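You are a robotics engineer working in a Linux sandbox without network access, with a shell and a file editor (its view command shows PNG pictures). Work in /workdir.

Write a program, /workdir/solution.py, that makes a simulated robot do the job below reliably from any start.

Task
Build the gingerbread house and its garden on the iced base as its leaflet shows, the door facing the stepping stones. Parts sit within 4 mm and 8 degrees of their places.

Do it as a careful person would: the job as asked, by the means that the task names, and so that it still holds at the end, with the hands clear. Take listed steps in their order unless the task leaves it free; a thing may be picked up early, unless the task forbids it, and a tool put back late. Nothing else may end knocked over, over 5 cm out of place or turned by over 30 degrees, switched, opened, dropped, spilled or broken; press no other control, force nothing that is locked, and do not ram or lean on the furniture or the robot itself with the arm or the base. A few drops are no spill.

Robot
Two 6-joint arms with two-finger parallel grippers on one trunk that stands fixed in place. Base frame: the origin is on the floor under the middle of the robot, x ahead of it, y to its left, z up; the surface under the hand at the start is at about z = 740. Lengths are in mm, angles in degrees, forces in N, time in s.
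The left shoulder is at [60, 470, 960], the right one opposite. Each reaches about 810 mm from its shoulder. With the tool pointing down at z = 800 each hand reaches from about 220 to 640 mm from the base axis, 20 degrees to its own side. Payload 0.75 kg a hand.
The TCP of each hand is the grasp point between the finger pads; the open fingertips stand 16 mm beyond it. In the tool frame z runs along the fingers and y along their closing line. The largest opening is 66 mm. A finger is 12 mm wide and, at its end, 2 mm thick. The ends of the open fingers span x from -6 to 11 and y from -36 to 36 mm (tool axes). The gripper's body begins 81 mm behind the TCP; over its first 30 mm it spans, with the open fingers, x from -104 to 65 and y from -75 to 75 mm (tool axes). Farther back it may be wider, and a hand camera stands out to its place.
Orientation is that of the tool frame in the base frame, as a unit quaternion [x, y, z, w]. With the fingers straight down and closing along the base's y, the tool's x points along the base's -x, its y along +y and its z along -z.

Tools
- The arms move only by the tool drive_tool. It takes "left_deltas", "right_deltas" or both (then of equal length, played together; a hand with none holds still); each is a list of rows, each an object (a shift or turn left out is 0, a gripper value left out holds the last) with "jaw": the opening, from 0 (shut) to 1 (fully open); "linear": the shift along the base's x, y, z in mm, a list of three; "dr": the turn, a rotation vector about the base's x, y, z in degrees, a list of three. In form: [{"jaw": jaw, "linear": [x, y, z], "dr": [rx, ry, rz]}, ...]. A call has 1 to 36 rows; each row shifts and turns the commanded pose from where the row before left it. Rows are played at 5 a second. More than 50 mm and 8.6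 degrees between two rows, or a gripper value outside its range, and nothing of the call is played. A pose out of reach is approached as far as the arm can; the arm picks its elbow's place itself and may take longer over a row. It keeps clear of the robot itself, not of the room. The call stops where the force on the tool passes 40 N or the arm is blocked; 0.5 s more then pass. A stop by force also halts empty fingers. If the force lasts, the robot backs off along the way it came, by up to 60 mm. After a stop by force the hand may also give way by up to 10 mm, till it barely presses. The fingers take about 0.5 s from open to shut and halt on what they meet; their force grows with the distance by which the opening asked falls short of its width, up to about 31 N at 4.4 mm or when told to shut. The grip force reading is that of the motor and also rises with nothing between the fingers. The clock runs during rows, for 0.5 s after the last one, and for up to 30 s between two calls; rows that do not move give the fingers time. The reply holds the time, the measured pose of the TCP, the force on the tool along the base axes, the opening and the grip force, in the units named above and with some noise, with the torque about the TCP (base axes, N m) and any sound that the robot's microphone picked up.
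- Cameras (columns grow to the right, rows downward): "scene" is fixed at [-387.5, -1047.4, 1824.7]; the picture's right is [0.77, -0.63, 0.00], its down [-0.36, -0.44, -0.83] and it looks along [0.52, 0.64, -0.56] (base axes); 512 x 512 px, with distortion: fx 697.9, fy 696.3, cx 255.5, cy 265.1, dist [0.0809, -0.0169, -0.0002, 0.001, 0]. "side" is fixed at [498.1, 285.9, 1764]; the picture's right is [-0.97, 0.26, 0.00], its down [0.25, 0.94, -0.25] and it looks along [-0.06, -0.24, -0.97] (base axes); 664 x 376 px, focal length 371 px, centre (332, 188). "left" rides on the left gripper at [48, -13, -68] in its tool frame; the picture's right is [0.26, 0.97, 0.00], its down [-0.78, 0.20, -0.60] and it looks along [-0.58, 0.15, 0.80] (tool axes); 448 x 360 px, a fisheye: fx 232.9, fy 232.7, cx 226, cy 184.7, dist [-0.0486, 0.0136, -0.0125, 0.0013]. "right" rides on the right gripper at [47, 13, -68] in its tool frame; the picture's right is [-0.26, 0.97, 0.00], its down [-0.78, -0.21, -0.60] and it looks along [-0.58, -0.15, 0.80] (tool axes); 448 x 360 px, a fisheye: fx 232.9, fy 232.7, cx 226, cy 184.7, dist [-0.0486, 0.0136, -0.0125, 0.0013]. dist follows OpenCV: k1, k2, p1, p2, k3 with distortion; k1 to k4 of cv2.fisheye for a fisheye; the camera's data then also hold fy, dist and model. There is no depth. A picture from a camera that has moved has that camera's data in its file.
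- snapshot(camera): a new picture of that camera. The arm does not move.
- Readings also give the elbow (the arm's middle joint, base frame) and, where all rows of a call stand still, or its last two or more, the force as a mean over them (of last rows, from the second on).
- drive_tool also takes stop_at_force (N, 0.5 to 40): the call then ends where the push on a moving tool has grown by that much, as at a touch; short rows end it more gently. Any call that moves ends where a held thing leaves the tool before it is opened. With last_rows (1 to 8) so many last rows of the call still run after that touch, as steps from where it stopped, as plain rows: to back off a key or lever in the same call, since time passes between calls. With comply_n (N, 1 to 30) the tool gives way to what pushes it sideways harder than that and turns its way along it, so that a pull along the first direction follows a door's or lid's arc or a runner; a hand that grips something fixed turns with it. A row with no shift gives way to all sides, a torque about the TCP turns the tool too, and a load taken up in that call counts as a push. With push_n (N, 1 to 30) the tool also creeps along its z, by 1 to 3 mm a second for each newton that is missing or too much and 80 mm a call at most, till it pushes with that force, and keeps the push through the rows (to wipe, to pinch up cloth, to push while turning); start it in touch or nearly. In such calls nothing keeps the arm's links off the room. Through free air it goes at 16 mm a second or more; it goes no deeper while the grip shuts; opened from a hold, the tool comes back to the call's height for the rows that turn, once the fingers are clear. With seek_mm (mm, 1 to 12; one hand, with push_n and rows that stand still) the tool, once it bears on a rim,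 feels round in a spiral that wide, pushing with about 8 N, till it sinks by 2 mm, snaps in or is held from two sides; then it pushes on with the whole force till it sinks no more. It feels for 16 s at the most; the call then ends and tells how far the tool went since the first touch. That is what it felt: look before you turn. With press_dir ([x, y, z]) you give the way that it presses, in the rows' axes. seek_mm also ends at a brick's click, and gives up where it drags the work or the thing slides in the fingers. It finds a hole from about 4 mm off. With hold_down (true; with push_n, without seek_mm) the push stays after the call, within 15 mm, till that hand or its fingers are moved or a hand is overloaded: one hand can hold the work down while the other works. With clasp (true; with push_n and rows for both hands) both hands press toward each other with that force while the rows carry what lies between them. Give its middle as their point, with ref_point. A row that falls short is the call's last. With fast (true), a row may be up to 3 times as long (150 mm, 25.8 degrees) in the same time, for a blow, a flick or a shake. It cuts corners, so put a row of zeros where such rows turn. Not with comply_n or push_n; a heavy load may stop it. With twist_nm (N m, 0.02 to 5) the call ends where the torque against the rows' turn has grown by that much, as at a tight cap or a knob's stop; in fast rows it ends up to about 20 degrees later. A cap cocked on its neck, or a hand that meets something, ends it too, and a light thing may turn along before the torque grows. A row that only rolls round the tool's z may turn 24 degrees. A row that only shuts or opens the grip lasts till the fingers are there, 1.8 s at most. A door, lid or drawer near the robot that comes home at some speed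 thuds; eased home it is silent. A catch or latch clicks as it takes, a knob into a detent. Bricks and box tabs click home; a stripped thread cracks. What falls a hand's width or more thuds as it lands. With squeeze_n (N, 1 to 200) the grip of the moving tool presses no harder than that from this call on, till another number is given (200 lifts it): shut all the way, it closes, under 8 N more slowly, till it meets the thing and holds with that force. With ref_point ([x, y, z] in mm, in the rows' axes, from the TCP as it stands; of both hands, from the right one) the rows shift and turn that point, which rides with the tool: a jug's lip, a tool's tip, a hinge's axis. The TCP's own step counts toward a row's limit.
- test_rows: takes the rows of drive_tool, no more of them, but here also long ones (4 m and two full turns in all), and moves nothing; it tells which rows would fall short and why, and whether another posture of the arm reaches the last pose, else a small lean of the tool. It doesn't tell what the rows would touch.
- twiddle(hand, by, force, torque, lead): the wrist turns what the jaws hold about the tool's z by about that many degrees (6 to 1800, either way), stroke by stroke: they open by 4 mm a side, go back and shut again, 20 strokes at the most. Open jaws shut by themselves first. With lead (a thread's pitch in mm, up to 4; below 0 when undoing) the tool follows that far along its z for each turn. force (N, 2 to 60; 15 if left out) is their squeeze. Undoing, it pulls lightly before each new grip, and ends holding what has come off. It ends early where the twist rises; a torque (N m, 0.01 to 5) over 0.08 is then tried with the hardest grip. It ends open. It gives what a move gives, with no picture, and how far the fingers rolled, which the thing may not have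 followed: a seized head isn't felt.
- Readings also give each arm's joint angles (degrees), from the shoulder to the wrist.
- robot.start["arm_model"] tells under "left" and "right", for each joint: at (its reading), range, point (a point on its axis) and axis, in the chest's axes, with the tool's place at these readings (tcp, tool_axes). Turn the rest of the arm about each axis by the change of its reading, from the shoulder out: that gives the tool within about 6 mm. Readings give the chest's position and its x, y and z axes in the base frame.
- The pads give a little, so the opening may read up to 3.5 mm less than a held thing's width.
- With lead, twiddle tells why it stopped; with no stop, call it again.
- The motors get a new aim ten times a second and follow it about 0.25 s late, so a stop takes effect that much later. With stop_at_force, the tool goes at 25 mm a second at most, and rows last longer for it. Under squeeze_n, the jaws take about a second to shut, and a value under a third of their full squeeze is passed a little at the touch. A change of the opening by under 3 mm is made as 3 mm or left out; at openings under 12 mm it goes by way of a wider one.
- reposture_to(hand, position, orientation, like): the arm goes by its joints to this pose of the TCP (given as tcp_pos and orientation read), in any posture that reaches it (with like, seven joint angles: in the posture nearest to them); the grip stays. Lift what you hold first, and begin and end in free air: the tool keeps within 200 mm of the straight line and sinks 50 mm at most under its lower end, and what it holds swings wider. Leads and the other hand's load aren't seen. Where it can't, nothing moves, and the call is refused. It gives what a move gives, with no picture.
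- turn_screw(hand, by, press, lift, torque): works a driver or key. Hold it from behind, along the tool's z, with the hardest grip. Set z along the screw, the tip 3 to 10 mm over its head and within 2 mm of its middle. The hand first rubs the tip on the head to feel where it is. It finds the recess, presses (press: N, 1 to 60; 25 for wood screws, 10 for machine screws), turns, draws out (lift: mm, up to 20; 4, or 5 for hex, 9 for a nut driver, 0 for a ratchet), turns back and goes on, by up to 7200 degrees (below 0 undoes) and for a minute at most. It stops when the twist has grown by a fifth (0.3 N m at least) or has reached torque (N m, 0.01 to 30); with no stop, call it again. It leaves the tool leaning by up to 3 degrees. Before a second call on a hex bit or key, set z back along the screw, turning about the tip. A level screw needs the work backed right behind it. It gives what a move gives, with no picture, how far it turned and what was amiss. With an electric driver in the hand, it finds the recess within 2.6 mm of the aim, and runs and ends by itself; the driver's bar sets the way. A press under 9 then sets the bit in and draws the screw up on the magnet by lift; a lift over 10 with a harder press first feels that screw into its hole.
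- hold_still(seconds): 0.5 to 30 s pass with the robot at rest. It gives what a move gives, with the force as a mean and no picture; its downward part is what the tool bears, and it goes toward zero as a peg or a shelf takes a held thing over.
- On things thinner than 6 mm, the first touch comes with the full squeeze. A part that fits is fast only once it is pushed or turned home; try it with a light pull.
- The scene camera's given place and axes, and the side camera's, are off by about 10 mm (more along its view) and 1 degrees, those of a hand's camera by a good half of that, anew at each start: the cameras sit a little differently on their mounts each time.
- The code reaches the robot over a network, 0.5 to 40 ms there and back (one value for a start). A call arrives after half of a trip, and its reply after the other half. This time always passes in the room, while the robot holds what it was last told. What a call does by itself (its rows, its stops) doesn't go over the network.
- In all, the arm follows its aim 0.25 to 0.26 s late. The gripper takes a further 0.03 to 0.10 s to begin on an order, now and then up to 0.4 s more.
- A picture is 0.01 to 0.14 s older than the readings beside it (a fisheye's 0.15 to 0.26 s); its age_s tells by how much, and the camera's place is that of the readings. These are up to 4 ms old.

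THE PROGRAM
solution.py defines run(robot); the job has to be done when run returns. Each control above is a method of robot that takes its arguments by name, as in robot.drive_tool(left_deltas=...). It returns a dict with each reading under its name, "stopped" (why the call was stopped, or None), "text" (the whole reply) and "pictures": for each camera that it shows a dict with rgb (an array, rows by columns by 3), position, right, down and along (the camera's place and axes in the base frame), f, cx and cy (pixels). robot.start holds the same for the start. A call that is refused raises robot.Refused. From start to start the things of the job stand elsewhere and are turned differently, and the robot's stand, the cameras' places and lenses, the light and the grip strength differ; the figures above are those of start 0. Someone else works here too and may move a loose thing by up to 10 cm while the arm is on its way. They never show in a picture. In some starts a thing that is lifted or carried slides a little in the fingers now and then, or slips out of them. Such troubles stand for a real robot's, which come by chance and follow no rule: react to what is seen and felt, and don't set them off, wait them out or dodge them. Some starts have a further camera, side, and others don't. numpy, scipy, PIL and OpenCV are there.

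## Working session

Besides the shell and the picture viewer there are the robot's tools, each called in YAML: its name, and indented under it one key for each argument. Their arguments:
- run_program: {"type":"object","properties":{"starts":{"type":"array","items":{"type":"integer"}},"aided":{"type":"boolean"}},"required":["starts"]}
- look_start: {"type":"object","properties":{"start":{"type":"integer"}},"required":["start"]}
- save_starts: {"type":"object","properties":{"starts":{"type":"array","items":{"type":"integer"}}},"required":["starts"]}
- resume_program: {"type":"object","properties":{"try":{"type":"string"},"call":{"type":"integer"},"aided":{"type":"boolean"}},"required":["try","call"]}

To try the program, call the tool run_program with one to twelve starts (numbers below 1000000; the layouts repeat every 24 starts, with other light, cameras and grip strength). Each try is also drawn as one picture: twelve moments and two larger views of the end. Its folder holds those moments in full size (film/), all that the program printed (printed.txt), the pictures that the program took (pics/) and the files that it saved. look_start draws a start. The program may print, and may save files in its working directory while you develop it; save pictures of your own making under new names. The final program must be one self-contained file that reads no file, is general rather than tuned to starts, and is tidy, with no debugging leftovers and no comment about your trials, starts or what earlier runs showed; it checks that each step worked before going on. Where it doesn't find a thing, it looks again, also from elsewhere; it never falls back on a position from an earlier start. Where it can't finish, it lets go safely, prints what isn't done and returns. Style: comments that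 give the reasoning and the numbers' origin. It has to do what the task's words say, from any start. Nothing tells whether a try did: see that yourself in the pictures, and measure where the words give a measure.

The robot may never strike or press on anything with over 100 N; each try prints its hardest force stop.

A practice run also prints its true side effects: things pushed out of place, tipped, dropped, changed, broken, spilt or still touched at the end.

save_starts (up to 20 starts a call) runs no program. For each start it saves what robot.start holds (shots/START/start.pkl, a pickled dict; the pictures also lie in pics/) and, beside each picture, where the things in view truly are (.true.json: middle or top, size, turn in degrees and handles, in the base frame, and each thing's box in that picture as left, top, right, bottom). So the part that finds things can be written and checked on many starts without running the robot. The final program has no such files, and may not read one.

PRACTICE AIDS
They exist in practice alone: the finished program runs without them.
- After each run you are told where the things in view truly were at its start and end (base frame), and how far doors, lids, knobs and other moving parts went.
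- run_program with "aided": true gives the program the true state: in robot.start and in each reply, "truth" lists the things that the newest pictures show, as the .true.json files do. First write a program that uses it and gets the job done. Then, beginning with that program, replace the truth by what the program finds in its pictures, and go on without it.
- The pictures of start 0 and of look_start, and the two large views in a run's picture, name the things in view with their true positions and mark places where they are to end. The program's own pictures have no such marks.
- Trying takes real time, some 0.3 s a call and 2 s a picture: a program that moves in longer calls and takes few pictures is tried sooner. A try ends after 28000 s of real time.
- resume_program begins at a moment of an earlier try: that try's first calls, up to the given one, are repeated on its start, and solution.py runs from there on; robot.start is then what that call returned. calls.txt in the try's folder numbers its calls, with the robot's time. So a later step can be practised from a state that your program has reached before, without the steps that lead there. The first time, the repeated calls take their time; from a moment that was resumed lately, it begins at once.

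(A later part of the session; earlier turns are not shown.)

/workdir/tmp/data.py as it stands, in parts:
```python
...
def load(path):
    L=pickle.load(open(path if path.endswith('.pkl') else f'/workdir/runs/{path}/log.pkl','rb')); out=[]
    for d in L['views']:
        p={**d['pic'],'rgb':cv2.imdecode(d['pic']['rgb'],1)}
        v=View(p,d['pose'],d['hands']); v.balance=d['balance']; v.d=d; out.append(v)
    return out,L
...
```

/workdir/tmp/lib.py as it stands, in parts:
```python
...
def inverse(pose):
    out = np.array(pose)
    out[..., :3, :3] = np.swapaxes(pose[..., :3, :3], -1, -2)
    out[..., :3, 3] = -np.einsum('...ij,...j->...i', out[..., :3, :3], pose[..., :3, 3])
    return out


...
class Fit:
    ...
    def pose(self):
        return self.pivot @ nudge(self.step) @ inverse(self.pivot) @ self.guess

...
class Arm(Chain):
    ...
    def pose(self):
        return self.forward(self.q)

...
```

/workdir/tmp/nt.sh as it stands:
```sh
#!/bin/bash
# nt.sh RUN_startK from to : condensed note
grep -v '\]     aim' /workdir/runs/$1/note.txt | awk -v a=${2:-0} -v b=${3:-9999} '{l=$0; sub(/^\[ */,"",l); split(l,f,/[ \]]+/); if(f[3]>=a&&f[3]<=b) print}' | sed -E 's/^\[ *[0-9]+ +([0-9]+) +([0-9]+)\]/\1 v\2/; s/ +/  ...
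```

```bash
cd /workdir && W=140 tmp/nt.sh 034_start132 68 99; echo; W=140 tmp/nt.sh 034_start132 184 206; cat tmp/ov.py tmp/sv.py | head -70
```

```text
500 v68 verify SEATED wall [380 101 779]m0.74 n193 [-0.8 0.2 -0.7 -0.1 0.2 0.1]
505 v69 inspect wall [484 295 775]m0.79 n115 [-0.6 -0.7 0.1 -0.6 -0.2 0]
518 v70 pregrasp m0.60 n70 [-18.7 -0.7 0.6 -0.1 -0.8 0.2]
526 v70 closed 4.3/7 force 30.7 [-0.9 -0 -0.3 -0 0 -0.1]
529 v71 gauge v1 try0 m0.57 n58 [1.4 -0.9 -0.3 -0.5 1 -0.3] 
529 v71 pick True wall [486 294 800] left tilt 20 gap 4.0 slack 41
547 v72 gauge v1 try1 m0.63 n57 [-0.1 -1.4 1.8 2.5 -3.7 1.4] 
557 v74 gauge v2 try0 m0.65 n187 [-0.1 -1.4 -1.2 0 2.4 0.1] 
557 v74 lower wall left tilt 23 slack 30
566 v76 gauge v2 try0 m0.61 n172 [0.1 -1.1 -0.2 -0.3 0 -0.1] AT [1.8 0.6 8.5 0.4 -4.2 0.1]
572 v78 gauge v2 try0 m0.73 n150 [0.1 -1.3 0.5 0.3 -0.7 0.3] AT [-0.1 -0.2 -0.2 -0.8 -1 -0.3]
575 v80 gauge v2 try0 m0.72 n149 [0.1 -1.2 -0.3 0.7 -1 0.4] AT [-0.1 0.3 -0.3 -0.3 -0.9 -0.2]
595 v85 verify UNSEATED wall [376 27 778]m0.09 n180 [6 -0.2 -0.7 -1.8 0.2 -0.2]
648 v95 follow base [347 26 749]m0.99 n818 [-0.3 0.4 -0.3 -0 -0 0.1]
648 v95 follow rack [442 293 747]m0.86 n905 [0.8 -0.3 -0.8 0 0 -0]
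648 v95 follow block [483 -226 750]m0.77 n1339 [0.3 0 -0.3 -0 0 -0]
670 v99 verify SEATED wall [380 101 779]m0.78 n278 [-0.4 0.4 -0.7 0.2 -0.2 -0.1]
670 v99 review done
670 v99 take_stock missing []

1133 v184 verify SEATED candy stick [377 59 858]m0.76 n227 [0.2 0.8 -1.1 0 -0.4 0.1]
1144 v186 inspect footed tree [409 247 779]m0.18 n187 [-3.4 0.3 0.1 2.9 0.1 0.5]
1152 v187 pregrasp m0.34 n71 [-6.8 1.3 0.2 -3.1 -0.5 -1.2]
1161 v187 closed 4.0/6 force 30.7 [1 -0.1 0.9 0.1 0.1 0]
1164 v188 gauge v1 try0 m0.60 n51 [-3.3 0 0 -1.8 -3.3 -0.2] 
1164 v188 pick True footed tree [409 244 801] left tilt 22 gap 3.6 slack 42
1174 v189 gauge v1 try0 m0.64 n48 [-1 0.8 1.7 -1.5 0.1 -1.2] 
1184 v191 gauge v2 try0 m0.65 n106 [3.5 -0.2 -2.2 -1.9 3 -2.2] 
1184 v191 lower footed tree left tilt 17 slack 3
1193 v193 gauge v2 try0 m0.59 n102 [-0.1 0.2 0.1 -1.7 -0.2 -2.1] AT [-3.2 -1 9.1 0.1 0.7 -0.2]
1197 v195 gauge v2 try0 m0.68 n103 [0.1 0 -0.2 -1.8 -0.1 -2] 
1197 v195 lower footed tree left tilt 20 slack 5
1207 v197 gauge v2 try0 m0.60 n102 [0.3 0.1 0 -1.7 0.5 -2] AT [-3.9 -2.3 9.9 -0.4 0 -0]
1212 v199 gauge v2 try0 m0.64 n103 [-0.3 -0.3 0.1 -2.1 -0.2 -1.3] 
1212 v199 lower footed tree left tilt 20 slack 4
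1219 v201 gauge v2 try0 m0.58 n102 [0.1 0.1 -0.1 -1.8 0.6 -2] AT [-4.3 -1.6 9.1 0.4 -0 0.7]
1224 v203 gauge v2 try0 m0.64 n103 [0.2 -0.1 0 -2 -0.2 -1.5] 
1224 v203 lower footed tree left tilt 20 slack 3
1231 v205 gauge v2 try0 m0.57 n102 [-0.3 -0.1 0.5 -1.7 0.5 -2] AT [-2.5 -0.9 8.9 0.4 -0.1 0.4]
"ov.py RUN:view,view RUN:view.. : overlays of whole views"
from sv import *
ims=[]
for a in sys.argv[1:]:
    r,ids=a.split(':'); V,L=load(r)
    for i in map(int,ids.split(',')): ims.append(label(overlay(V[i],1.5 if sum(x.count(',')+1 for x in sys.argv[1:])<=4 else 1),'%s %d %s'%(r,i,V[i].d['arm'])))
sheet(ims,2 if len(ims)<=4 else 3)
"sv.py RUN_startK i j k ... : views with the believed things drawn in"
from data import *
import sys
def overlay(v,k=2,kinds=None,things=None):
    im=cv2.resize(bgr(v),None,fx=k,fy=k,interpolation=cv2.INTER_CUBIC)
    T=things or [Thing(a,p) for a,p,_,_ in v.d['things']]
    for t in T:
        if t.kind=='leaflet' or (kinds and t.kind not in kinds): continue
        for c in EDGES[t.kind]:
            tr=Trace(v,c,EDGES[t.kind][c],t,t.pose,[o for o in T if o is not t])
            for p in tr.pixels: cv2.circle(im,(int((p[0]+.5)*k*16-8),int((p[1]+.5)*k*16-8)),16,(255,0,0) if t.kind in HOLDERS else (0,255,0),-1,cv2.LINE_AA,4)
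    return im
def crop(v,im,P,k,r):
    p=(v.project(np.array([P],float))[0]+.5)*k; return cv2.getRectSubPix(im,(2*r,2*r),(float(p[0]),float(p[1])))
def sheet(ims,cols,path='/workdir/tmp/a.png'):
    while len(ims)%cols: ims.append(ims[0]*0)
    cv2.imwrite(path,np.vstack([np.hstack(ims[i:i+cols]) for i in range(0,len(ims),cols)]))
if __name__=='__main__':
    V,L=load(sys.argv[1]); a=sys.argv[2:]; z=0
    if a[0].startswith('z'): z=float(a.pop(0)[1:])
    ims=[]
    for i in map(int,a):
        v=V[i]
        if z:
            im=overlay(v,z); held=[Thing(a,p) for a,p,_,h in v.d['things'] if h]
            P=held[0].centre if held else apply(v.pose@inverse(v.d['mount']),[0,0,45])
            im=crop(v,im,P,z,240)
        else: im=overlay(v,1.5)
        ims.append(label(im,'%d %s'%(i,v.d['arm'])))
    sheet(ims,min(len(ims),3 if z else 2))
```

```bash
cd /workdir && cat tmp/st.py; sed -n 80,107p src/c_shapes.py; grep '\]     aim' runs/034_start132/note.txt | awk '$3+0>=191 && $3+0<=200' | cut -c1-120 | head -12; cd tmp; python3 ov.py 034_start132:79,80,82,84
```

```text
"state(V,i): a Builder on a kinematic stand-in, as things stood at view i"
from sv import *
import lib as S
class Rb:
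    class Refused(Exception): pass
    def __init__(s,k): s.start=pickle.load(open(f'/workdir/shots/{k%24}/start.pkl','rb'))
def state(V,i,k=0):
    b=S.Builder(Rb(k)); d=V[i].d
    for arm in b.arms:
        w=[v for v in V[:i+2] if v.d['arm']==arm.name][-1].d if arm.name!=d['arm'] else d
        arm.reading,arm.zero,arm.mount=w['reading'],w['zero'],w['mount']; arm.gap=w.get('gap',66)
        def go(path,gap=None,free=True,arm=arm):
            arm.reading=path[-1]-arm.zero; arm.gap=arm.gap if gap is None else gap
            if arm.load: arm.load.pose=arm.pose@arm.hold
        arm.follow=go; arm.anchor=lambda:None
    for kind,p,seated,held in d['things']:
        t=S.Thing(kind,p); b.things.append(t)
        if kind=='base': b.base=t
        if kind=='rack': b.rack=t; b.left_end=355
        if kind=='block': b.right_end=t.centre[1]-115
        if seated:
            t.seat=inverse(b.base.pose)@p
        if held:
            arm=min(b.arms,key=lambda a:norm(a.pose[:3,3]-t.centre)); arm.load=t; arm.hold=inverse(arm.pose)@p; arm.grasp=inverse(arm.hold)
            arm.width={'lollipop':23,'roof':19,'stem':18,'cap':28.5,'candy stick':9}.get(kind,6.5); arm.gap=arm.width-2
    r0=[t for t in next(v for v in V if any(t[0]=='rack' for t in v.d['things']) and any(t[0]=='block' for t in v.d['things'])).d['things'] if t[0]=='rack'][0]
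    b.rack_place=S.Thing('rack',r0[1]); b.left_end=b.rack_place.centre[1]+125; b.floor,b.far_end=TABLE,np.inf; b.arranged=True
    return b
# The base: x toward the trees, -y toward the fences. Its slots (x, y, size in x and y) and holes
# (x, y, radius) leave a part some 0.6 mm of play to each side.
BASE_TOP, SLOT_DEPTH, HOLE_DEPTH = 18.0, 9.0, 14.0
SLOTS = [(-77, 28, 8.2, 109.3), (7, 28, 8.2, 109.3), (90, 57, 31.3, 7.2), (90, -18, 31.3, 7.2),
         (-95, -81, 51.3, 7.2), (30, -81, 51.3, 7.2), (92, -81, 51.3, 7.2)]
HOLES = [(-85, -52, 2.8), (2, -52, 2.8), (43, -47, 4.4)]
STONES = [(-35, -30, 6.1), (-39, -46, 6.1), (-32, -62, 6.1), (-35, -80, 6.1)]
SUNK, PLANTED = BASE_TOP - SLOT_DEPTH, BASE_TOP - HOLE_DEPTH
PITCH = 40.2   # of the gables' slopes
# A roof lies on the slopes with its eave in the gables' hooks, scallops hanging down.
ROOF_SEAT = shift(56, 0, BASE_TOP + 42.6) @ turn(1, PITCH) @ shift(-35.7, 0, -1.8)

# The leaflet, picture by picture: what goes where on the base. The order within a picture is free.
LEAFLET = [
    [('wall', flat(x, 28, 90, SUNK)) for x in (-77, 7)],
    [('window gable', flat(-35, 68, 0, BASE_TOP)), ('door gable', flat(-35, -12, 0, BASE_TOP))],
    [('roof', flat(-35, 28, yaw, 0) @ ROOF_SEAT) for yaw in (0, 180)],
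    [('candy stick', shift(-35, 28, BASE_TOP + 100) @ turn(0, 90))],
    [('footed tree', flat(90, y, 0, SUNK)) for y in (57, -18)],
    [('pointed tree', flat(90, y, 90, BASE_TOP)) for y in (57, -18)],
    [('stem', shift(43, -47, PLANTED))]
    + [('lollipop', shift(x, -52, PLANTED + BALL)) for x in (-85, 2)],
    [('cap', shift(43, -47, PLANTED + 36))],
    [('fence', flat(x, -81, 0, SUNK)) for x in (-95, 30, 92)],
]
PARTS = sum(LEAFLET, [])
# No finger fits into the groove between the roofs, so the candy stick's seat is where it is let go.
FALL = {'candy stick': 4.8}   # from there to where it comes to rest
[1418 1186 191]     aim [-2.5 -0.  21. ] err [ 1.3  1.4 -7.4  0.3 -0.4 -0. ]
[1419 1188 191]     aim [-2.5 -0.  12. ] err [-0.9  0.4  2.  -0.1  0.1 -0.2]
[1424 1191 191]     aim [-2.5 -0.   5. ] err [-0.6 -1.   4.  -0.1  0.3  0. ]
[1438 1199 195]     aim [-2.3  0.3 21. ] err [ 1.2 -0.5 -1.3 -0.1 -0.2 -0.1]
[1440 1201 195]     aim [-2.3  0.3 12. ] err [-0.  -0.3  2.9 -0.1  0.1  0. ]
[1449 1206 195]     aim [-2.3  0.3  5. ] err [-1.9 -2.5  5.4 -0.5  0.3 -0.1]
[1463 1214 199]     aim [-3.  -0.1 21. ] err [ 1.5  1.7 -7.3  0.4 -0.5 -0.1]
[1464 1216 199]     aim [-3.  -0.1 12. ] err [-0.4 -0.1 -0.1 -0.   0.1 -0.1]
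[1468 1217 199]     aim [-3.  -0.1  5. ] err [-1.8 -1.5  3.8 -0.2  0.4  0.2]
```

View /workdir/tmp/a.png

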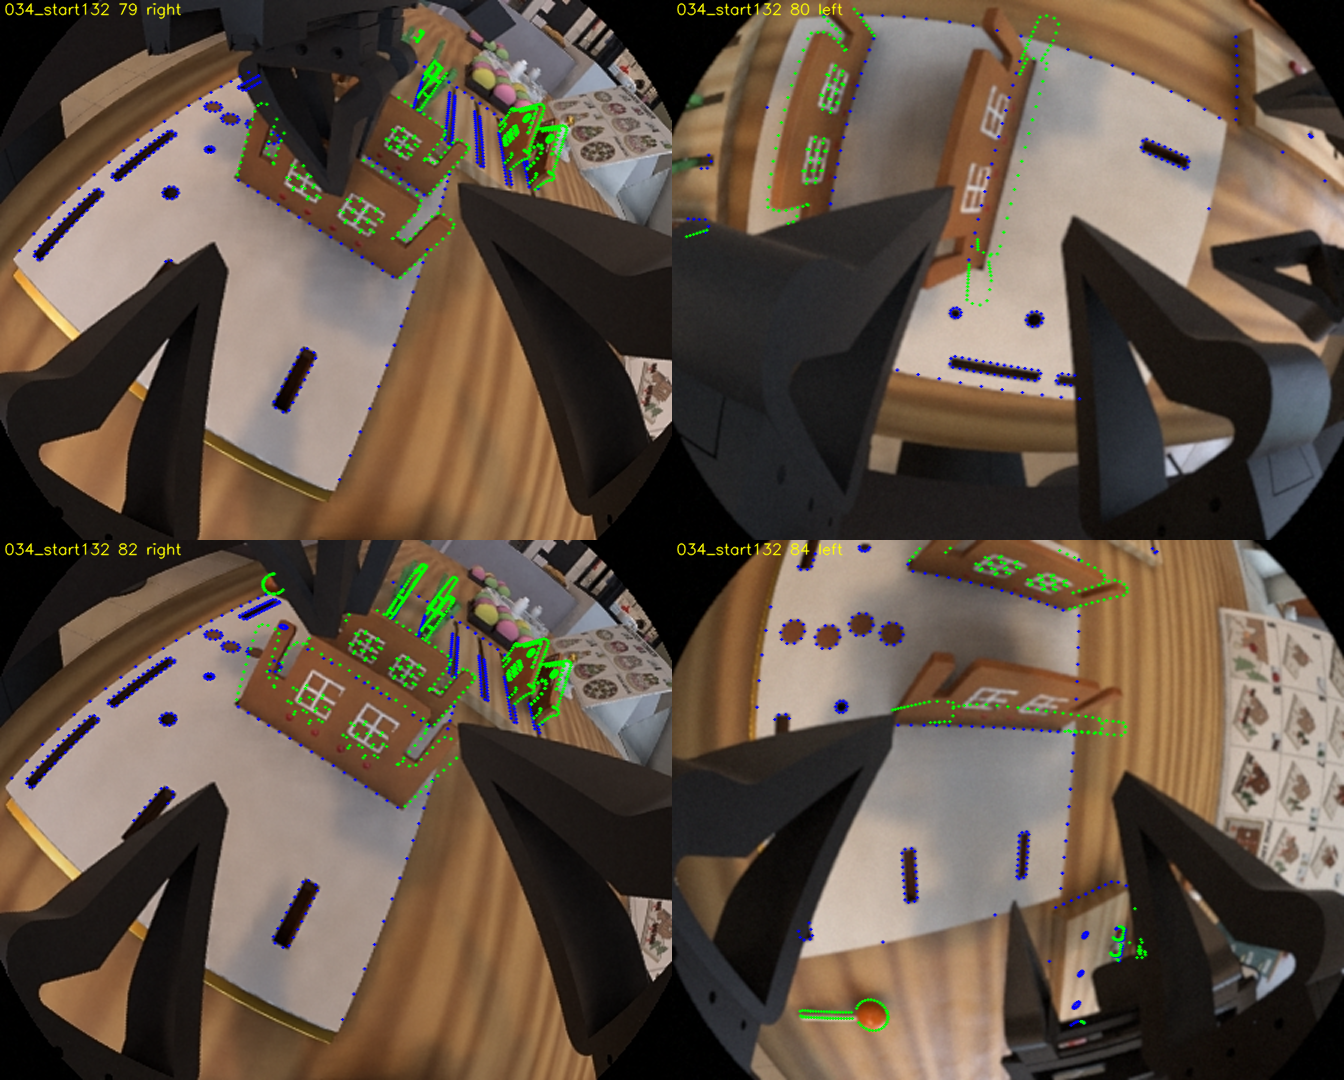

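```bash
cd /workdir/tmp && cat > t.py <<'EOF'
from sv import *
V,L=load('034_start132')
for i in range(76,86):
    v=V[i]; d=v.d
    print(i,d['arm'],d['t'],d['call'],[(t['name'],np.round(t['centre'],1),t.get('size')) for t in d['truth'] if 'wall' in t['name']][:2], np.round((v.pose@inverse(d['mount']))[:3,3],1))
print(d['truth'][1])
EOF
python3 t.py | cut -c1-260; sed -n '/^3[0-9][0-9] /p' ../runs/034_start132/calls.txt | awk '$2>565 && $2<582'
```

```text
76 left 570.7 378 [('side wall', array([379., 100., 779.]), [108.0, 7.0, 60.0]), ('side wall', array([374.,  16., 779.]), [108.0, 7.0, 60.0])] [365.5  15.8 801. ]
77 right 571.5 380 [('side wall', array([379., 100., 779.]), [108.0, 7.0, 60.0]), ('side wall', array([374.,  16., 779.]), [108.0, 7.0, 60.0])] [383.6 -67.6 839.4]
78 left 574.0 383 [('side wall', array([379., 100., 779.]), [108.0, 7.0, 60.0]), ('side wall', array([373.,  16., 779.]), [108.0, 7.0, 60.0])] [365.3  15.8 800.5]
79 right 574.8 385 [('side wall', array([379., 100., 779.]), [108.0, 7.0, 60.0]), ('side wall', array([373.,  16., 779.]), [108.0, 7.0, 60.0])] [383.5 -67.6 839.4]
80 left 580.9 390 [('side wall', array([379., 100., 779.]), [108.0, 7.0, 60.0]), ('side wall', array([374.,  27., 778.]), [108.0, 7.0, 60.0])] [346.3  17.3 844. ]
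81 right 581.7 392 [('side wall', array([379., 100., 779.]), [108.0, 7.0, 60.0]), ('side wall', array([374.,  27., 778.]), [108.0, 7.0, 60.0])] [383.5 -67.6 839.4]
82 right 585.0 396 [('side wall', array([379., 100., 779.]), [108.0, 7.0, 60.0]), ('side wall', array([374.,  27., 778.]), [108.0, 7.0, 60.0])] [385.5 -67.3 830.5]
83 left 590.0 400 [('side wall', array([379., 100., 779.]), [108.0, 7.0, 60.0]), ('side wall', array([374.,  27., 778.]), [108.0, 7.0, 60.0])] [364.7  54.5 866.5]
84 left 595.3 404 [('side wall', array([379., 100., 779.]), [108.0, 7.0, 60.0]), ('side wall', array([374.,  27., 778.]), [108.0, 7.0, 60.0])] [320.2  -2.5 856.4]
85 right 610.9 412 [('side wall', array([379., 100., 779.]), [108.0, 7.0, 60.0]), ('side wall', array([374.,  27., 778.]), [108.0, 7.0, 60.0])] [468.7 -42.1 946.1]
{'name': 'side wall', 'centre': [379.0, 100.0, 779.0], 'size': [108.0, 7.0, 60.0], 'yaw': -4.0, 'tilt': 0, 'foot_top_z': [749.0, 809.0]}
372 565.1 s snapshot
373 565.8 s drive_tool
374 565.8 s snapshot
375 568.1 s drive_tool
376 570.0 s drive_tool
377 570.7 s drive_tool
378 570.7 s snapshot
379 571.5 s drive_tool
380 571.5 s snapshot
381 573.3 s drive_tool
382 574.0 s drive_tool
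383 574.0 s snapshot
384 574.8 s drive_tool
385 574.8 s snapshot
386 576.1 s drive_tool
387 577.1 s drive_tool
388 580.2 s drive_tool
389 580.9 s drive_tool
390 580.9 s snapshot
391 581.7 s drive_tool
392 581.7 s snapshot
```

```bash
cd /workdir && grep -A6 -E "lower (footed|fence)" runs/034_start127/note.txt | cut -c1-135 | sed -n '1,22p'; echo; grep -A6 -E "lower fence" runs/034_start130/note.txt | cut -c1-135 | sed -n '1,32p'; for k in 124 125 126 127 128 129 130 131 132 133; do echo "$k: $(grep -E '^\[.*\] lower' runs/034_start$k/note.txt | awk '{k=""; for(i=1;i<=NF;i++) if($i=="lower"){k=$(i+1)}; print k}' | uniq -c | awk '{printf "%s×%s ",$2,$1}')"; done
```

```text
[1240 1021 164] lower footed tree left tilt 20 slack 19
[1243 1023 164]     aim [-2. -0. 25.] err [-0.2 -0.1 -2.8 -0.2  0.1 -0.1]
[1246 1025 164]     aim [-2. -0. 16.] err [ 0.9 -1.6 -1.6 -0.5 -0.1 -0.1]
[1249 1028 164]     aim [-2. -0.  9.] err [-0.8 -0.5  0.8 -0.1  0.1 -0. ]
[1252 1030 166]   gauge v2  try0 m0.68 n135 [ 0.7 -0.9 -1.1  0.   0.1  0.3] AT [-2.3  0.9 11.   1.  15.6  0. ]
[1255 1032 166]     aim [2.5 0.  9. ] err [-2.1 -0.4  1.2 -0.1  0.1  0.1]
[1260 1035 166]     aim [2. 0. 5.] err [-1.3  0.3  1.  -0.1  0.3 -0.1]
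--
[1354 1099 179] lower footed tree left tilt 17 slack 6
[1357 1101 179]     aim [ 2.4 -0.  23. ] err [-0.3 -0.4  1.7 -0.2  0.2  0. ]
[1360 1103 179]     aim [ 2.4 -0.  14. ] err [-0.5  0.6 -2.2  0.3 -0.  -0.1]
[1365 1106 179]     aim [ 2.4 -0.   7. ] err [0.9 1.2 2.  0.3 0.2 0.1]
[1370 1108 181]   gauge v2  try0 m0.61 n102 [-0.  -0.  -0.2  1.1 -1.2  0.3] AT [ 3.6 -0.5  9.5 -0.4 -8.8 -2.7]
[1374 1110 181]     aim [-2.1 -0.   7. ] err [ 1.1 -2.3  7.3 -0.4  0.1  0.3]
[1379 1112 181]     aim [-2. -0.  5.] err [ 0.  -0.9  3.4 -0.3  0.1 -0.1]
--
[1397 1119 185] lower footed tree left tilt 11 slack 2
[1399 1121 185]     aim [-2.5  0.3 23. ] err [ 1.1 -1.1  5.9 -0.5 -0.1  0.3]
[1402 1123 185]     aim [-2.5  0.3 14. ] err [-0.9  0.4  0.1  0.2  0.2 -0.1]
[1406 1125 185]     aim [-2.5  0.3  7. ] err [ 1.1 -1.9  5.2 -0.5 -0.2  0. ]
[1410 1127 187]   gauge v2  try0 m0.73 n103 [-0.1  0.8 -0.1 -0.7 -0.1 -1.2] AT [-1.  -1.8 13.3 -0.3  7.3 -0.7]
[1417 1132 189]   gauge v2  try0 m0.78 n108 [ 0.1  0.7  0.3 -0.6  0.2 -1.7] 

[2865 2242 375] lower fence left tilt 28 slack 15
[2868 2245 375]     aim [-2.2  0.  25. ] err [-1.9 -0.2 -0.6 -0.2  0.2  0. ]
[2869 2247 375]     aim [-2.2  0.  16. ] err [-0.2  0.2 -0.3  0.   0.  -0.3]
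[2871 2249 375]     aim [-2.2  0.   9. ] err [-1.   0.6  0.   0.1  0.1  0.1]
[2874 2250 377]   gauge v2 UNSEEN try0 m0.31 n98 [-0.2  2.   0.4 -2.4  0.1 -0.1] AT [-2.9  0.   9.   0.1  9.3  0.3]
[2880 2255 379]   gauge v2 UNSEEN try0 m0.28 n98 [-3.6  0.4 -8.5 -1.5  5.2  0.7] 
[2880 2255 379] lower fence left tilt 19 slack 21
[2882 2256 379]     aim [-2.4 -0.3 25. ] err [-1.4  0.4 -2.3  0.   0.4  0. ]
[2884 2258 379]     aim [-2.4 -0.3 16. ] err [-0.9 -0.4 -0.3 -0.1  0.1  0.1]
[2886 2260 379]     aim [-2.4 -0.3  9. ] err [-0.   0.2 -0.5  0.1  0.1  0.2]
[2889 2262 381]   gauge v2 UNSEEN try0 m0.25 n97 [-0.4  2.2  0.6 -1.6  0.8  0.4] AT [-2.4  0.   8.6  0.1  9.3  0.3]
[2894 2266 383]   gauge v2 UNSEEN try1 m0.29 n103 [ -2.5   1.  -10.7  -1.4   4.9  -0.1] 
[2894 2266 383] lower fence left tilt 19 slack 22
[2896 2268 383]     aim [-1.7  0.1 25. ] err [ 1.  -0.   0.8  0.2 -0.2 -0.1]
[2898 2270 383]     aim [-1.7  0.1 16. ] err [-0.8 -0.6 -0.8 -0.2  0.2  0.1]
[2900 2272 383]     aim [-1.7  0.1  9. ] err [ 0.3  0.2  0.5  0.  -0.   0. ]
[2903 2274 385]   gauge v2 UNSEEN try0 m0.31 n103 [-0.2  2.1  0.  -2.4  0.2 -0.1] AT [-0.7  0.1  9.7 -0.   9.  -0. ]
[2910 2278 387]   gauge v2 UNSEEN try0 m0.31 n119 [ 0.4  2.7  6.6 -1.1 -4.   1.4] 
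[2910 2278 387] lower fence left tilt 19 slack 21
[2912 2280 387]     aim [-2.7  0.3 25. ] err [ 0.3  1.3  0.4  0.2 -0.1  0.2]
[2913 2282 387]     aim [-2.7  0.3 16. ] err [-1.7 -1.  -1.5 -0.2  0.3 -0.2]
[2916 2285 387]     aim [-2.7  0.3  9. ] err [ 0.4  0.9  0.7  0.2 -0.2  0.1]
[2921 2287 389]   gauge v2 UNSEEN try0 m0.28 n103 [-0.4  2.4  2.1 -2.4  0.3  0.2] AT [-2.3  1.2  9.8  0.2  9.1  0.1]
[2928 2291 391]   gauge v2 UNSEEN try0 m0.29 n99 [-3.1  0.4 -9.3 -2.   5.7  0.8] 
[2928 2291 391] lower fence left tilt 19 slack 21
[2930 2293 391]     aim [-2.  -0.7 25. ] err [ 0.5 -0.4  0.3 -0.   0.1  0.2]
[2932 2295 391]     aim [-2.  -0.7 16. ] err [ 1.7 -0.2  1.2 -0.  -0.2 -0.2]
[2936 2298 391]     aim [-2.  -0.7  9. ] err [-0.4 -0.4  0.2 -0.1  0.1  0.1]
[2940 2300 393] sight_base m0.85 n144 [0.1 0.  0.4] | m0.70 n30 [ 0.2 -0.3  0.2] | m0.89 n111 [-0.1  0.4  0.1]
[2940 2300 393]   gauge v2 UNSEEN try0 m0.27 n101 [-0.3  1.9  0.4 -0.5  1.2  1.1] AT [-2.4 -0.9  9.2 -0.1  9.3  0. ]
[2947 2304 395]   gauge v2 UNSEEN try0 m0.32 n119 [-0.2  2.8  5.4 -0.8 -0.9  0.8] 
[2947 2304 395] lower fence left tilt 19 slack 22
124: wall×6 window×2 door×1 roof×3 candy×1 footed×2 
125: wall×2 window×1 door×1 roof×2 candy×1 footed×2 pointed×2 
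126: wall×2 window×1 door×1 roof×2 candy×1 footed×2 pointed×2 
127: wall×4 window×1 door×1 roof×3 candy×1 footed×13 
128: wall×2 window×1 door×1 roof×2 candy×1 footed×2 pointed×2 stem×1 lollipop×2 cap×1 fence×6 
129: wall×2 window×2 door×2 roof×2 candy×1 roof×10 
130: wall×2 window×1 door×1 roof×5 candy×1 footed×4 pointed×2 stem×1 lollipop×2 cap×3 fence×15 
131: wall×2 window×1 door×1 roof×2 candy×1 footed×2 pointed×2 stem×2 lollipop×3 cap×1 fence×19 
132: wall×4 window×1 door×1 roof×3 candy×1 footed×12 
133: wall×7 window×2 door×1 roof×2 candy×1 footed×2 pointed×3 stem×1 lollipop×2 cap×1 fence×4 
```

```bash
cd /workdir && W=130 tmp/nt.sh 034_start130 366 377; W=130 tmp/nt.sh 034_start131 300 480 | grep -E "fence|gauge" | head -60 | cut -c1-110; cd tmp; python3 sv.py 034_start130 z3 371 372 373 374 375 376
```

```text
2188 v367 gauge v2 try0 m0.64 n40 [0.3 0.4 -1.2 -0.2 0 -0.1] AT [0.1 -0.3 -0.2 0.4 -0.2 -0.4]
2194 v369 verify SEATED cap [279 -69 787]m0.74 n57 [0.3 -0.5 0.5 0.1 -0.2 0.3]
2205 v370 inspect fence [366 223 764]m0.90 n74 [-0.5 1.4 0.7 -2.3 -0 0.1]
2211 v371 pregrasp m0.34 n48 [-1 -0.6 0.4 2.4 0.4 0]
2220 v371 closed 5.2/6 force 29.2 [0.7 -0.3 -0.2 0 0.2 0.1]
2223 v372 gauge v1 try0 m0.58 n43 [-1.8 0.8 0 -2.5 -1.7 -0.1] 
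2223 v372 pick True fence [367 223 787] left tilt 10 gap 5.2 slack 40
2232 v373 gauge v1 try2 m0.48 n37 [-3.8 1.9 3.1 -1 -16.3 1.4] 
2242 v375 gauge v2 UNSEEN try0 m0.37 n124 [-0.7 3.5 9.4 -0.8 -2.6 -0.1] 
2242 v375 lower fence left tilt 28 slack 15
2250 v377 gauge v2 UNSEEN try0 m0.31 n98 [-0.2 2 0.4 -2.4 0.1 -0.1] AT [-2.9 0 9 0.1 9.3 0.3]
1904 v300 gauge v2 try0 m0.56 n100 [0.2 0.6 0.1 0.2 0.8 -0.3] AT [-0.5 -0.4 6.5 -2.4 -0.9 0.1]
1908 v302 gauge v2 try0 m0.71 n95 [0.4 0.8 -0.2 0.1 -0.9 -0.3] AT [0.5 -0.6 0.9 -0.3 0.8 0.1]
1915 v304 verify SEATED fence [257 -47 767]m0.78 n125 [1 -0.3 0.2 0.1 0.2 0.2]
1922 v305 inspect fence [310 220 763]m0.81 n76 [-1.7 0.2 0.5 -1.8 -0.5 -0.5]
1944 v307 gauge v1 try0 m0.66 n51 [2.8 -0.5 -4.6 2.7 3.7 -1.5] 
1944 v307 pick True fence [312 219 791] left tilt 19 gap 4.9 slack 29
1950 v308 gauge v1 try1 m0.71 n49 [-5.7 1.9 6.6 -2.1 -6.4 1.1] 
1960 v310 gauge v2 try0 m0.74 n128 [5 0.1 -4.1 1.1 2.4 -0.2] 
1960 v310 lower fence left tilt 17 slack 10
1968 v312 gauge v2 try0 m0.60 n128 [0.3 -0.5 -0.3 1.9 -0.5 0.3] AT [2.7 -0.9 11.9 -0.3 -9.9 -0.9]
1972 v314 gauge v2 try0 m0.63 n131 [-0.2 -0.6 -0.5 2.8 0.1 -0] 
1972 v314 lower fence left tilt 29 slack 11
1980 v316 gauge v2 try0 m0.56 n128 [0 -0.8 0.1 1.8 0.4 0.6] AT [1.8 -0.9 11.5 0.9 -8.9 0]
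1984 v318 gauge v2 try0 m0.58 n130 [-0.1 -0.6 -0.2 2.5 -0.4 0.2] 
1984 v318 lower fence left tilt 28 slack 9
1993 v320 gauge v2 try0 m0.70 n100 [0 -0 1 -1.4 1.8 -0.1] AT [0.2 0.2 6.4 3.4 -7.5 1.5]
1999 v322 gauge v2 try0 m0.53 n131 [-0.3 0.5 0.6 -0.7 0.2 -0.6] AT [0.5 -1.2 9 -1 -0 0.4]
2004 v324 gauge v2 try0 m0.63 n128 [0.1 0.2 -0.8 -0 -0.8 -0.2] 
2004 v324 lower fence left tilt 22 slack 10
2014 v326 gauge v2 try0 m0.62 n125 [0.3 -0.2 -0 0.6 -0.1 0.4] AT [2.4 -1 11.1 -0.8 -9.4 -0.6]
2020 v328 gauge v2 try0 m0.66 n132 [-0 -0.2 0 0.6 0.2 -0.1] AT [-0.2 -0.6 9.1 -0.2 0.1 0.4]
2025 v330 gauge v2 try0 m0.72 n129 [-0.1 -0.3 -0.1 0.3 -0.1 0.6] 
2025 v330 lower fence left tilt 20 slack 8
2034 v332 gauge v2 try0 m0.60 n122 [0.6 -0.5 -0.3 1.1 0 0.5] AT [0.8 -0.7 10.1 -0.7 -9.3 -0.3]
2040 v334 gauge v2 try0 m0.55 n129 [-1 -1 0.2 -0.2 1.1 -0.9] AT [-2.2 -2.6 10 0.2 0.8 1.5]
2044 v336 gauge v2 try0 m0.66 n129 [0.3 -0.5 -0.4 1.8 -1 -0.1] 
2044 v336 lower fence left tilt 20 slack 9
2053 v338 gauge v2 try0 m0.57 n126 [0.3 -0.6 -0 0.9 -0 0.6] AT [2.2 -1.3 11.4 1.1 -9.3 -0.2]
2058 v340 gauge v2 try0 m0.62 n133 [-0.1 -1.1 -0.5 1.8 -0.2 0.8] 
2058 v340 lower fence left tilt 29 slack 11
2069 v342 gauge v2 try0 m0.56 n129 [0.1 -0.2 0.4 2.1 1.6 -0.1] AT [2.9 -0.7 12.5 -1.1 -8 0.8]
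2074 v344 gauge v2 try0 m0.56 n128 [-0.1 -0.3 -0.4 2.3 0.2 -0.2] 
2074 v344 lower fence left tilt 30 slack 11
2085 v346 gauge v2 try0 m0.60 n119 [0.1 -0.2 0.8 0.8 0.8 0.5] AT [2.3 -1.3 10.1 1.5 -8.3 0.2]
2090 v348 gauge v2 try0 m0.64 n96 [-0.2 -0.1 -0 0.9 -0.9 -0.5] AT [-0.2 -0.8 6.3 -0.8 -0.8 0.9]
2094 v350 gauge v2 try0 m0.72 n86 [-0.6 0 -0.1 0.7 0.4 -0.5] AT [-0 -0.5 0.9 -0.3 0.1 0.1]
2101 v352 verify SEATED fence [383 -48 767]m0.79 n120 [-0.4 0.8 0.2 1.7 -0.1 0.6]
2113 v354 inspect fence [336 352 764]m0.43 n126 [-0.4 1.8 1.7 0.9 0.9 -0.4]
2122 v355 pick False fence [336 352 764] left tilt 29 gap 31.9 slack 48
2127 v356 inspect fence [336 350 763]m0.81 n76 [-1.3 -0.2 -0.7 -0.4 -0.2 -0.5]
2144 v358 gauge v1 try0 m0.72 n37 [0 0.3 0.7 0.8 2.7 -0.5] 
2144 v358 pick True fence [337 349 786] left tilt 29 gap 5.2 slack 47
2150 v359 gauge v1 try0 m0.73 n33 [-0.4 0.2 0.8 -0.4 -1.6 -0.6] 
2164 v361 gauge v2 try0 m0.47 n103 [4 -0.2 -2.8 -0.4 -1.2 -0.1] 
2197 v363 gauge v2 UNSEEN try0 m0.21 n125 [-4.3 -2.7 1.2 1.1 -5.6 -0.5] 
2226 v364 gauge v1 try0 m0.72 n31 [-6.9 0.2 0.8 0 3 0] 
2236 v366 gauge v2 try0 m0.73 n88 [-2.6 0.5 -2.9 -0.2 -3.2 -1.1] 
2274 v368 gauge v2 try0 m0.62 n123 [4.6 1 -3.9 -0.4 -0.1 0.1] 
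2303 v369 gauge v1 try0 m0.64 n48 [-2.3 0.4 0.1 -0.4 -0.2 -0.1] 
2312 v371 gauge v2 try0 m0.72 n125 [0.2 -2.2 0.4 -0 0.4 0.1] 
2312 v371 lower fence left tilt 20 slack 2
2322 v373 gauge v2 try0 m0.67 n128 [0.3 -0.3 -0.2 -0.5 0.1 0.2] AT [-4 3.2 13.5 1.1 9.8 0.3]
2327 v375 gauge v2 try0 m0.70 n128 [-0.2 -1.6 -0 -0.5 0.2 -0.2] 
2338 v377 gauge v2 try0 m0.44 n105 [-4.6 1 -1.5 -1.2 -0.4 0.4] 
2366 v379 gauge v2 try0 m0.45 n119 [0.9 0.6 -4.9 -0.4 -0.3 0.3] 
2402 v380 gauge v1 try0 m0.79 n22 [-2 0.6 3.2 -0.3 -0.1 -0.1] 
2411 v382 gauge v2 try0 m0.75 n100 [3.3 1.4 -0.9 -0 -1.4 -0.4] 
2423 v384 gauge v2 try0 m0.70 n104 [2.4 -0.5 -0.7 0 1 -1] 
2456 v386 gauge v2 try0 m0.58 n110 [0.3 1.2 -3.9 0.2 0.2 0.8] 
2486 v387 gauge v1 try0 m0.74 n23 [-2.8 0.6 1.1 -0.4 0.2 0.1] 
```

View /workdir/tmp/a.png

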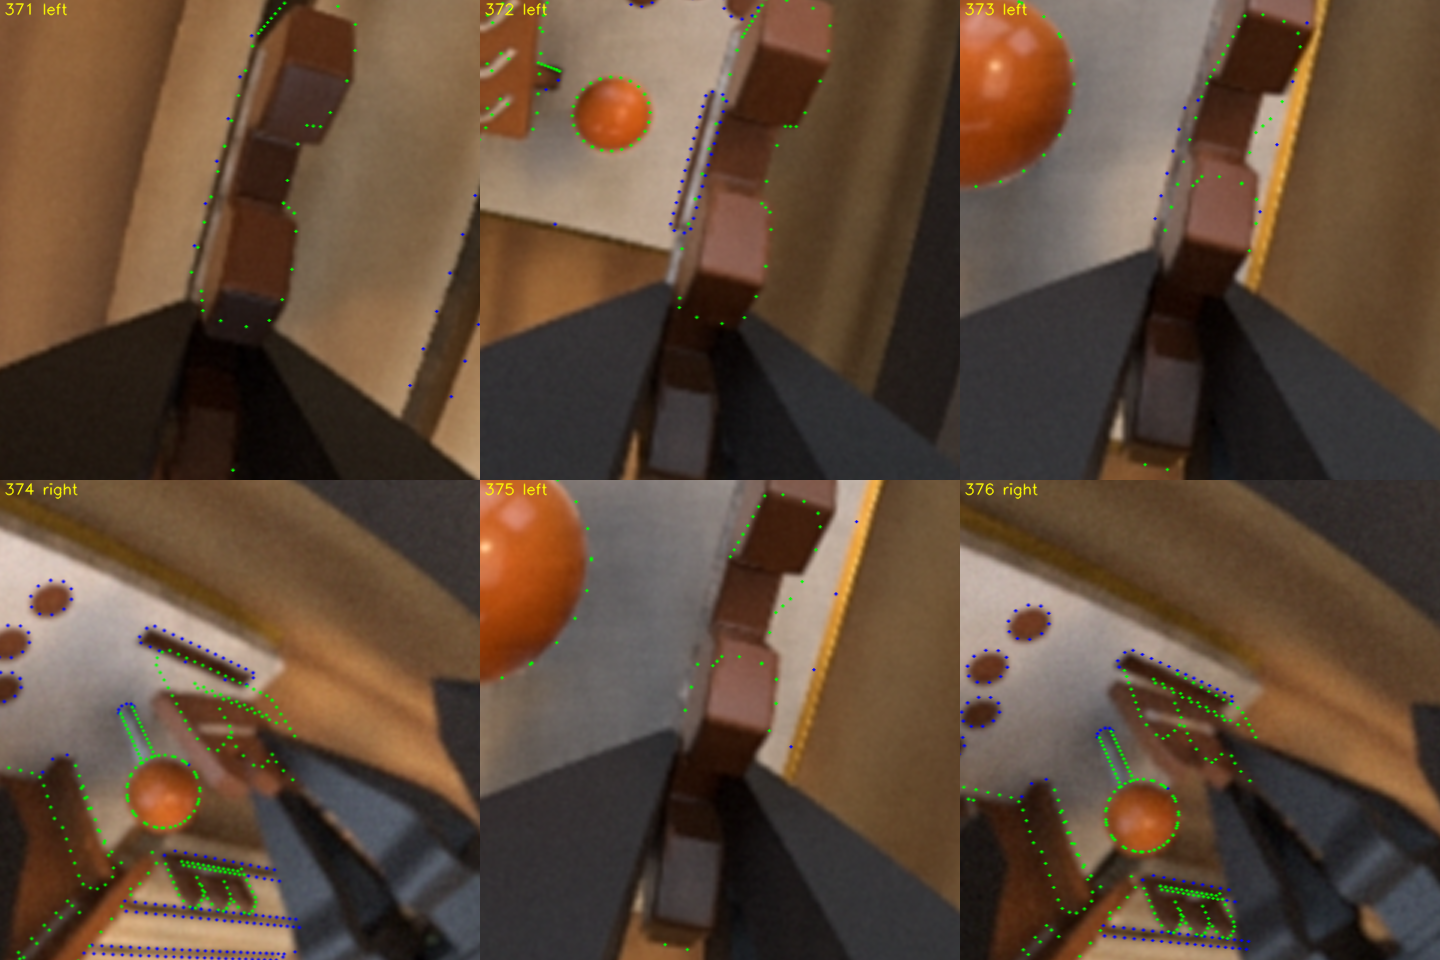

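```bash
cd /workdir && awk '{l=$0; sub(/^\[ */,"",l); split(l,f,/[ \]]+/); if(f[3]>=310&&f[3]<=346) print}' runs/034_start131/note.txt | grep -E "aim|AT" | sed -E 's/^\[[^]]*\]//; s/ +/ /g; s/gauge.*AT/AT/' | head -36; sed -n '/^def agreements/,/^def /p' src/e_vision.py; sed -n '/^class Fit/,/^def /p' src/e_vision.py
```

```text
 aim [ 2.2 -0. 25. ] err [-1.6 2.1 -3.6 0.5 0.4 0.2]
 aim [ 2.2 -0. 16. ] err [-0.5 -0.2 0.7 -0.1 0.2 -0.1]
 aim [ 2.2 -0. 9. ] err [ 0.9 -0.3 2.7 0. -0.2 -0. ]
 AT [ 2.7 -0.9 11.9 -0.3 -9.9 -0.9]
 aim [ 1.9 0.2 25. ] err [-0.1 0.6 -0.2 0.2 0.1 0. ]
 aim [ 1.9 0.2 16. ] err [-0.2 0.5 -0.5 0.1 0.1 0.1]
 aim [1.9 0.2 9. ] err [ 0.2 -1.7 2.5 -0.3 -0.1 0.1]
 AT [ 1.8 -0.9 11.5 0.9 -8.9 0. ]
 aim [ 2.2 -0.5 25. ] err [ 0.1 -0.3 -2.8 0.4 0. 0.3]
 aim [ 2.2 -0.5 16. ] err [ 1.8 -0.6 1.4 -0.3 -0.2 0.2]
 aim [ 2.2 -0.5 9. ] err [-1.8 -1.2 -2.1 0. -0.1 -0.3]
 AT [ 0.2 0.2 6.4 3.4 -7.5 1.5]
 aim [-2.3 -0.5 9. ] err [ 2.1 0.9 -0.5 0.2 -0.2 0.3]
 aim [-1.9 -0.5 5. ] err [ 2. -0.9 4.4 -0.2 -0.2 0.1]
 AT [ 0.5 -1.2 9. -1. -0. 0.4]
 aim [ 2.5 0.5 25. ] err [-0.2 0.5 -1. 0.1 0.1 -0.2]
 aim [ 2.5 0.5 16. ] err [ 0.4 -1.6 1.5 -0.3 0. 0. ]
 aim [2.5 0.5 9. ] err [ 0.1 -1.8 2.2 -0.5 -0. 0.2]
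 AT [ 2.4 -1. 11.1 -0.8 -9.4 -0.6]
 aim [-2. 0.5 9. ] err [ 1.8 -1.3 2.4 -0.3 -0.1 -0. ]
 aim [-1.6 0.5 5. ] err [ 1.2 -0.4 4.1 -0.1 -0.2 -0.1]
 AT [-0.2 -0.6 9.1 -0.2 0.1 0.4]
 aim [ 1.5 -0.1 25. ] err [ 0.9 -1.3 -0. -0. -0.1 0. ]
 aim [ 1.5 -0.1 16. ] err [ 0.2 0.8 -2.2 0.2 -0.1 0.1]
 aim [ 1.5 -0.1 9. ] err [ 0. -0.5 1. 0. -0.1 -0.1]
 AT [ 0.8 -0.7 10.1 -0.7 -9.3 -0.3]
 aim [-3. -0.1 9. ] err [ 2.3 -1.2 3.3 -0.5 -0.1 -0.1]
 aim [-2.7 -0.1 5. ] err [ 0.2 -1.8 4.7 -0.5 -0.4 -0.3]
 AT [-2.2 -2.6 10. 0.2 0.8 1.5]
 aim [ 2.8 -0.4 25. ] err [-1.3 1. -0. 0.1 -0. -0.2]
 aim [ 2.8 -0.4 16. ] err [ 0.5 -1.5 4.2 -0.5 -0.1 -0. ]
 aim [ 2.8 -0.4 9. ] err [-0.6 -1. 2.5 -0. -0. 0. ]
 AT [ 2.2 -1.3 11.4 1.1 -9.3 -0.2]
 aim [ 1.9 0.8 25. ] err [-0.7 -0.2 0.6 0. -0. -0. ]
 aim [ 1.9 0.8 16. ] err [ 0.4 -1.6 1.1 0.1 -0.1 -0.1]
 aim [1.9 0.8 9. ] err [ 1.8 -1.5 3.6 -0.2 -0.4 -0. ]
def agreements(kind, poses, views, blur):
    """For poses that are turned much alike: how many edge samples the views bear out."""
    scores, middle = np.zeros(len(poses)), poses[len(poses) // 2]
    for view in views:
        for colour in set(EDGES[kind]) - set(FICKLE):
            points, out, _ = showing(EDGES[kind][colour], apply(inverse(middle), view.eye))
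            spots = apply(poses, points)
            seen = view.frames(spots)
            if seen.any():
                pixels = view.project(spots)
                out = unit(view.project(apply(poses, points + 0.1 * out)) - pixels)
                scores -= (seen * (sample(view.slope(colour, blur), pixels) * out).sum(-1)).sum(1)
    return scores
class Fit:
    """A thing's pose, fitted to pictures from a guess.

    `spread` tells how far off the guess may be, as six deviations along and about the axes of
    `pivot`. The result has `pose`, `count` (edge samples in sight), `share` (of them that lie
    on a fitting edge), `match` (how well that bears the pose out) and `information` (what the
    pictures tell of the six values).
    """

    def __init__(self, kind, guess, views, spread, others=(), pivot=None, edges=None):
        self.thing, self.guess, self.views, self.others = Thing(kind, guess), guess, views, others
        self.pivot, self.edges = guess if pivot is None else pivot, edges or EDGES[kind]
        self.spread, self.step = np.array(spread, float), np.zeros(6)
        self.information = np.zeros((6, 6))
        self.search()
        for reach in (3.0, 2.0, 1.5):
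            self.refine(reach)
        self.thing.pose = self.pose

    @property
    def pose(self):
        return self.pivot @ nudge(self.step) @ inverse(self.pivot) @ self.guess

    @property
    def evidence(self):
        """A third of the samples find some edge by chance; what counts is how many more do."""
        return (self.match - 0.35) * self.count

    def traces(self):
        self.thing.pose = self.pose
        pivot = self.pivot @ shift(*self.step[:3])
        traces = [Trace(view, colour, edges, self.thing, pivot, self.others)
                  for view in self.views for colour, edges in self.edges.items()]
        return [trace for trace in traces if len(trace.pixels)]

    def search(self):
        """Try many steps, then ever closer ones around the best, on ever sharper pictures."""
        random = np.random.default_rng(0)
        for blur, shares in ((3.0, (1.0, 0.45, 0.25)), (1.2, (0.2, 0.1, 0.05))):
            traces, best = self.traces(), np.zeros((1, 6))
            count = sum(len(trace.pixels) for trace in traces)
            if not count:
                return
            slopes = [trace.view.slope(trace.colour, blur) for trace in traces]
            for share in shares:
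                size = 1200 if share == 1 else 300
                steps = np.vstack([best, best[random.integers(len(best), size=size)]
                                   + random.normal(size=(size, 6)) * self.spread * share])
                score = sum(t.agreement(steps, slope) for t, slope in zip(traces, slopes)) / count
                score -= 0.003 * (((self.step + steps) / self.spread) ** 2).sum(1)
                best = steps[np.argsort(-score)[:12]]
            self.step = self.step + best[0]

    def refine(self, reach):
        traces = self.traces()
        colours = np.array([trace.colour for trace in traces for _ in trace.pixels])
        self.count, self.share, self.match = len(colours), 0.0, 0.0
        if self.count < 8:
            return
        offsets, sure = np.hstack([trace.offsets(reach) for trace in traces])
        rates = np.hstack([(trace.motion * trace.out).sum(-1) for trace in traces]).T
        prior, change = np.diag(self.spread ** -2), np.zeros(6)
        for _ in range(6):
            # Errors of neighbouring samples go together, so each counts as if good to 0.6 px.
            weights = sure / (1 + ((offsets - rates @ change) / (0.35 * reach)) ** 2) / 0.6 ** 2
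            self.information = rates.T @ (rates * weights[:, None])
            change = np.linalg.solve(self.information + prior,
                                     rates.T @ (weights * offsets) - prior @ self.step)
        self.step = self.step + change
        hits = np.minimum(2 * sure, 1) * (np.abs(offsets - rates @ change) < 1.0)
        self.match = self.share = hits.mean()
        if self.thing.kind == 'lollipop':   # its ball fits any pose: the stick has to show as well
            self.match = min(hits[colours == colour].sum() / max((colours == colour).sum(), 20)
                             for colour in self.edges)


def stick_scores(view, balls, ways):
```

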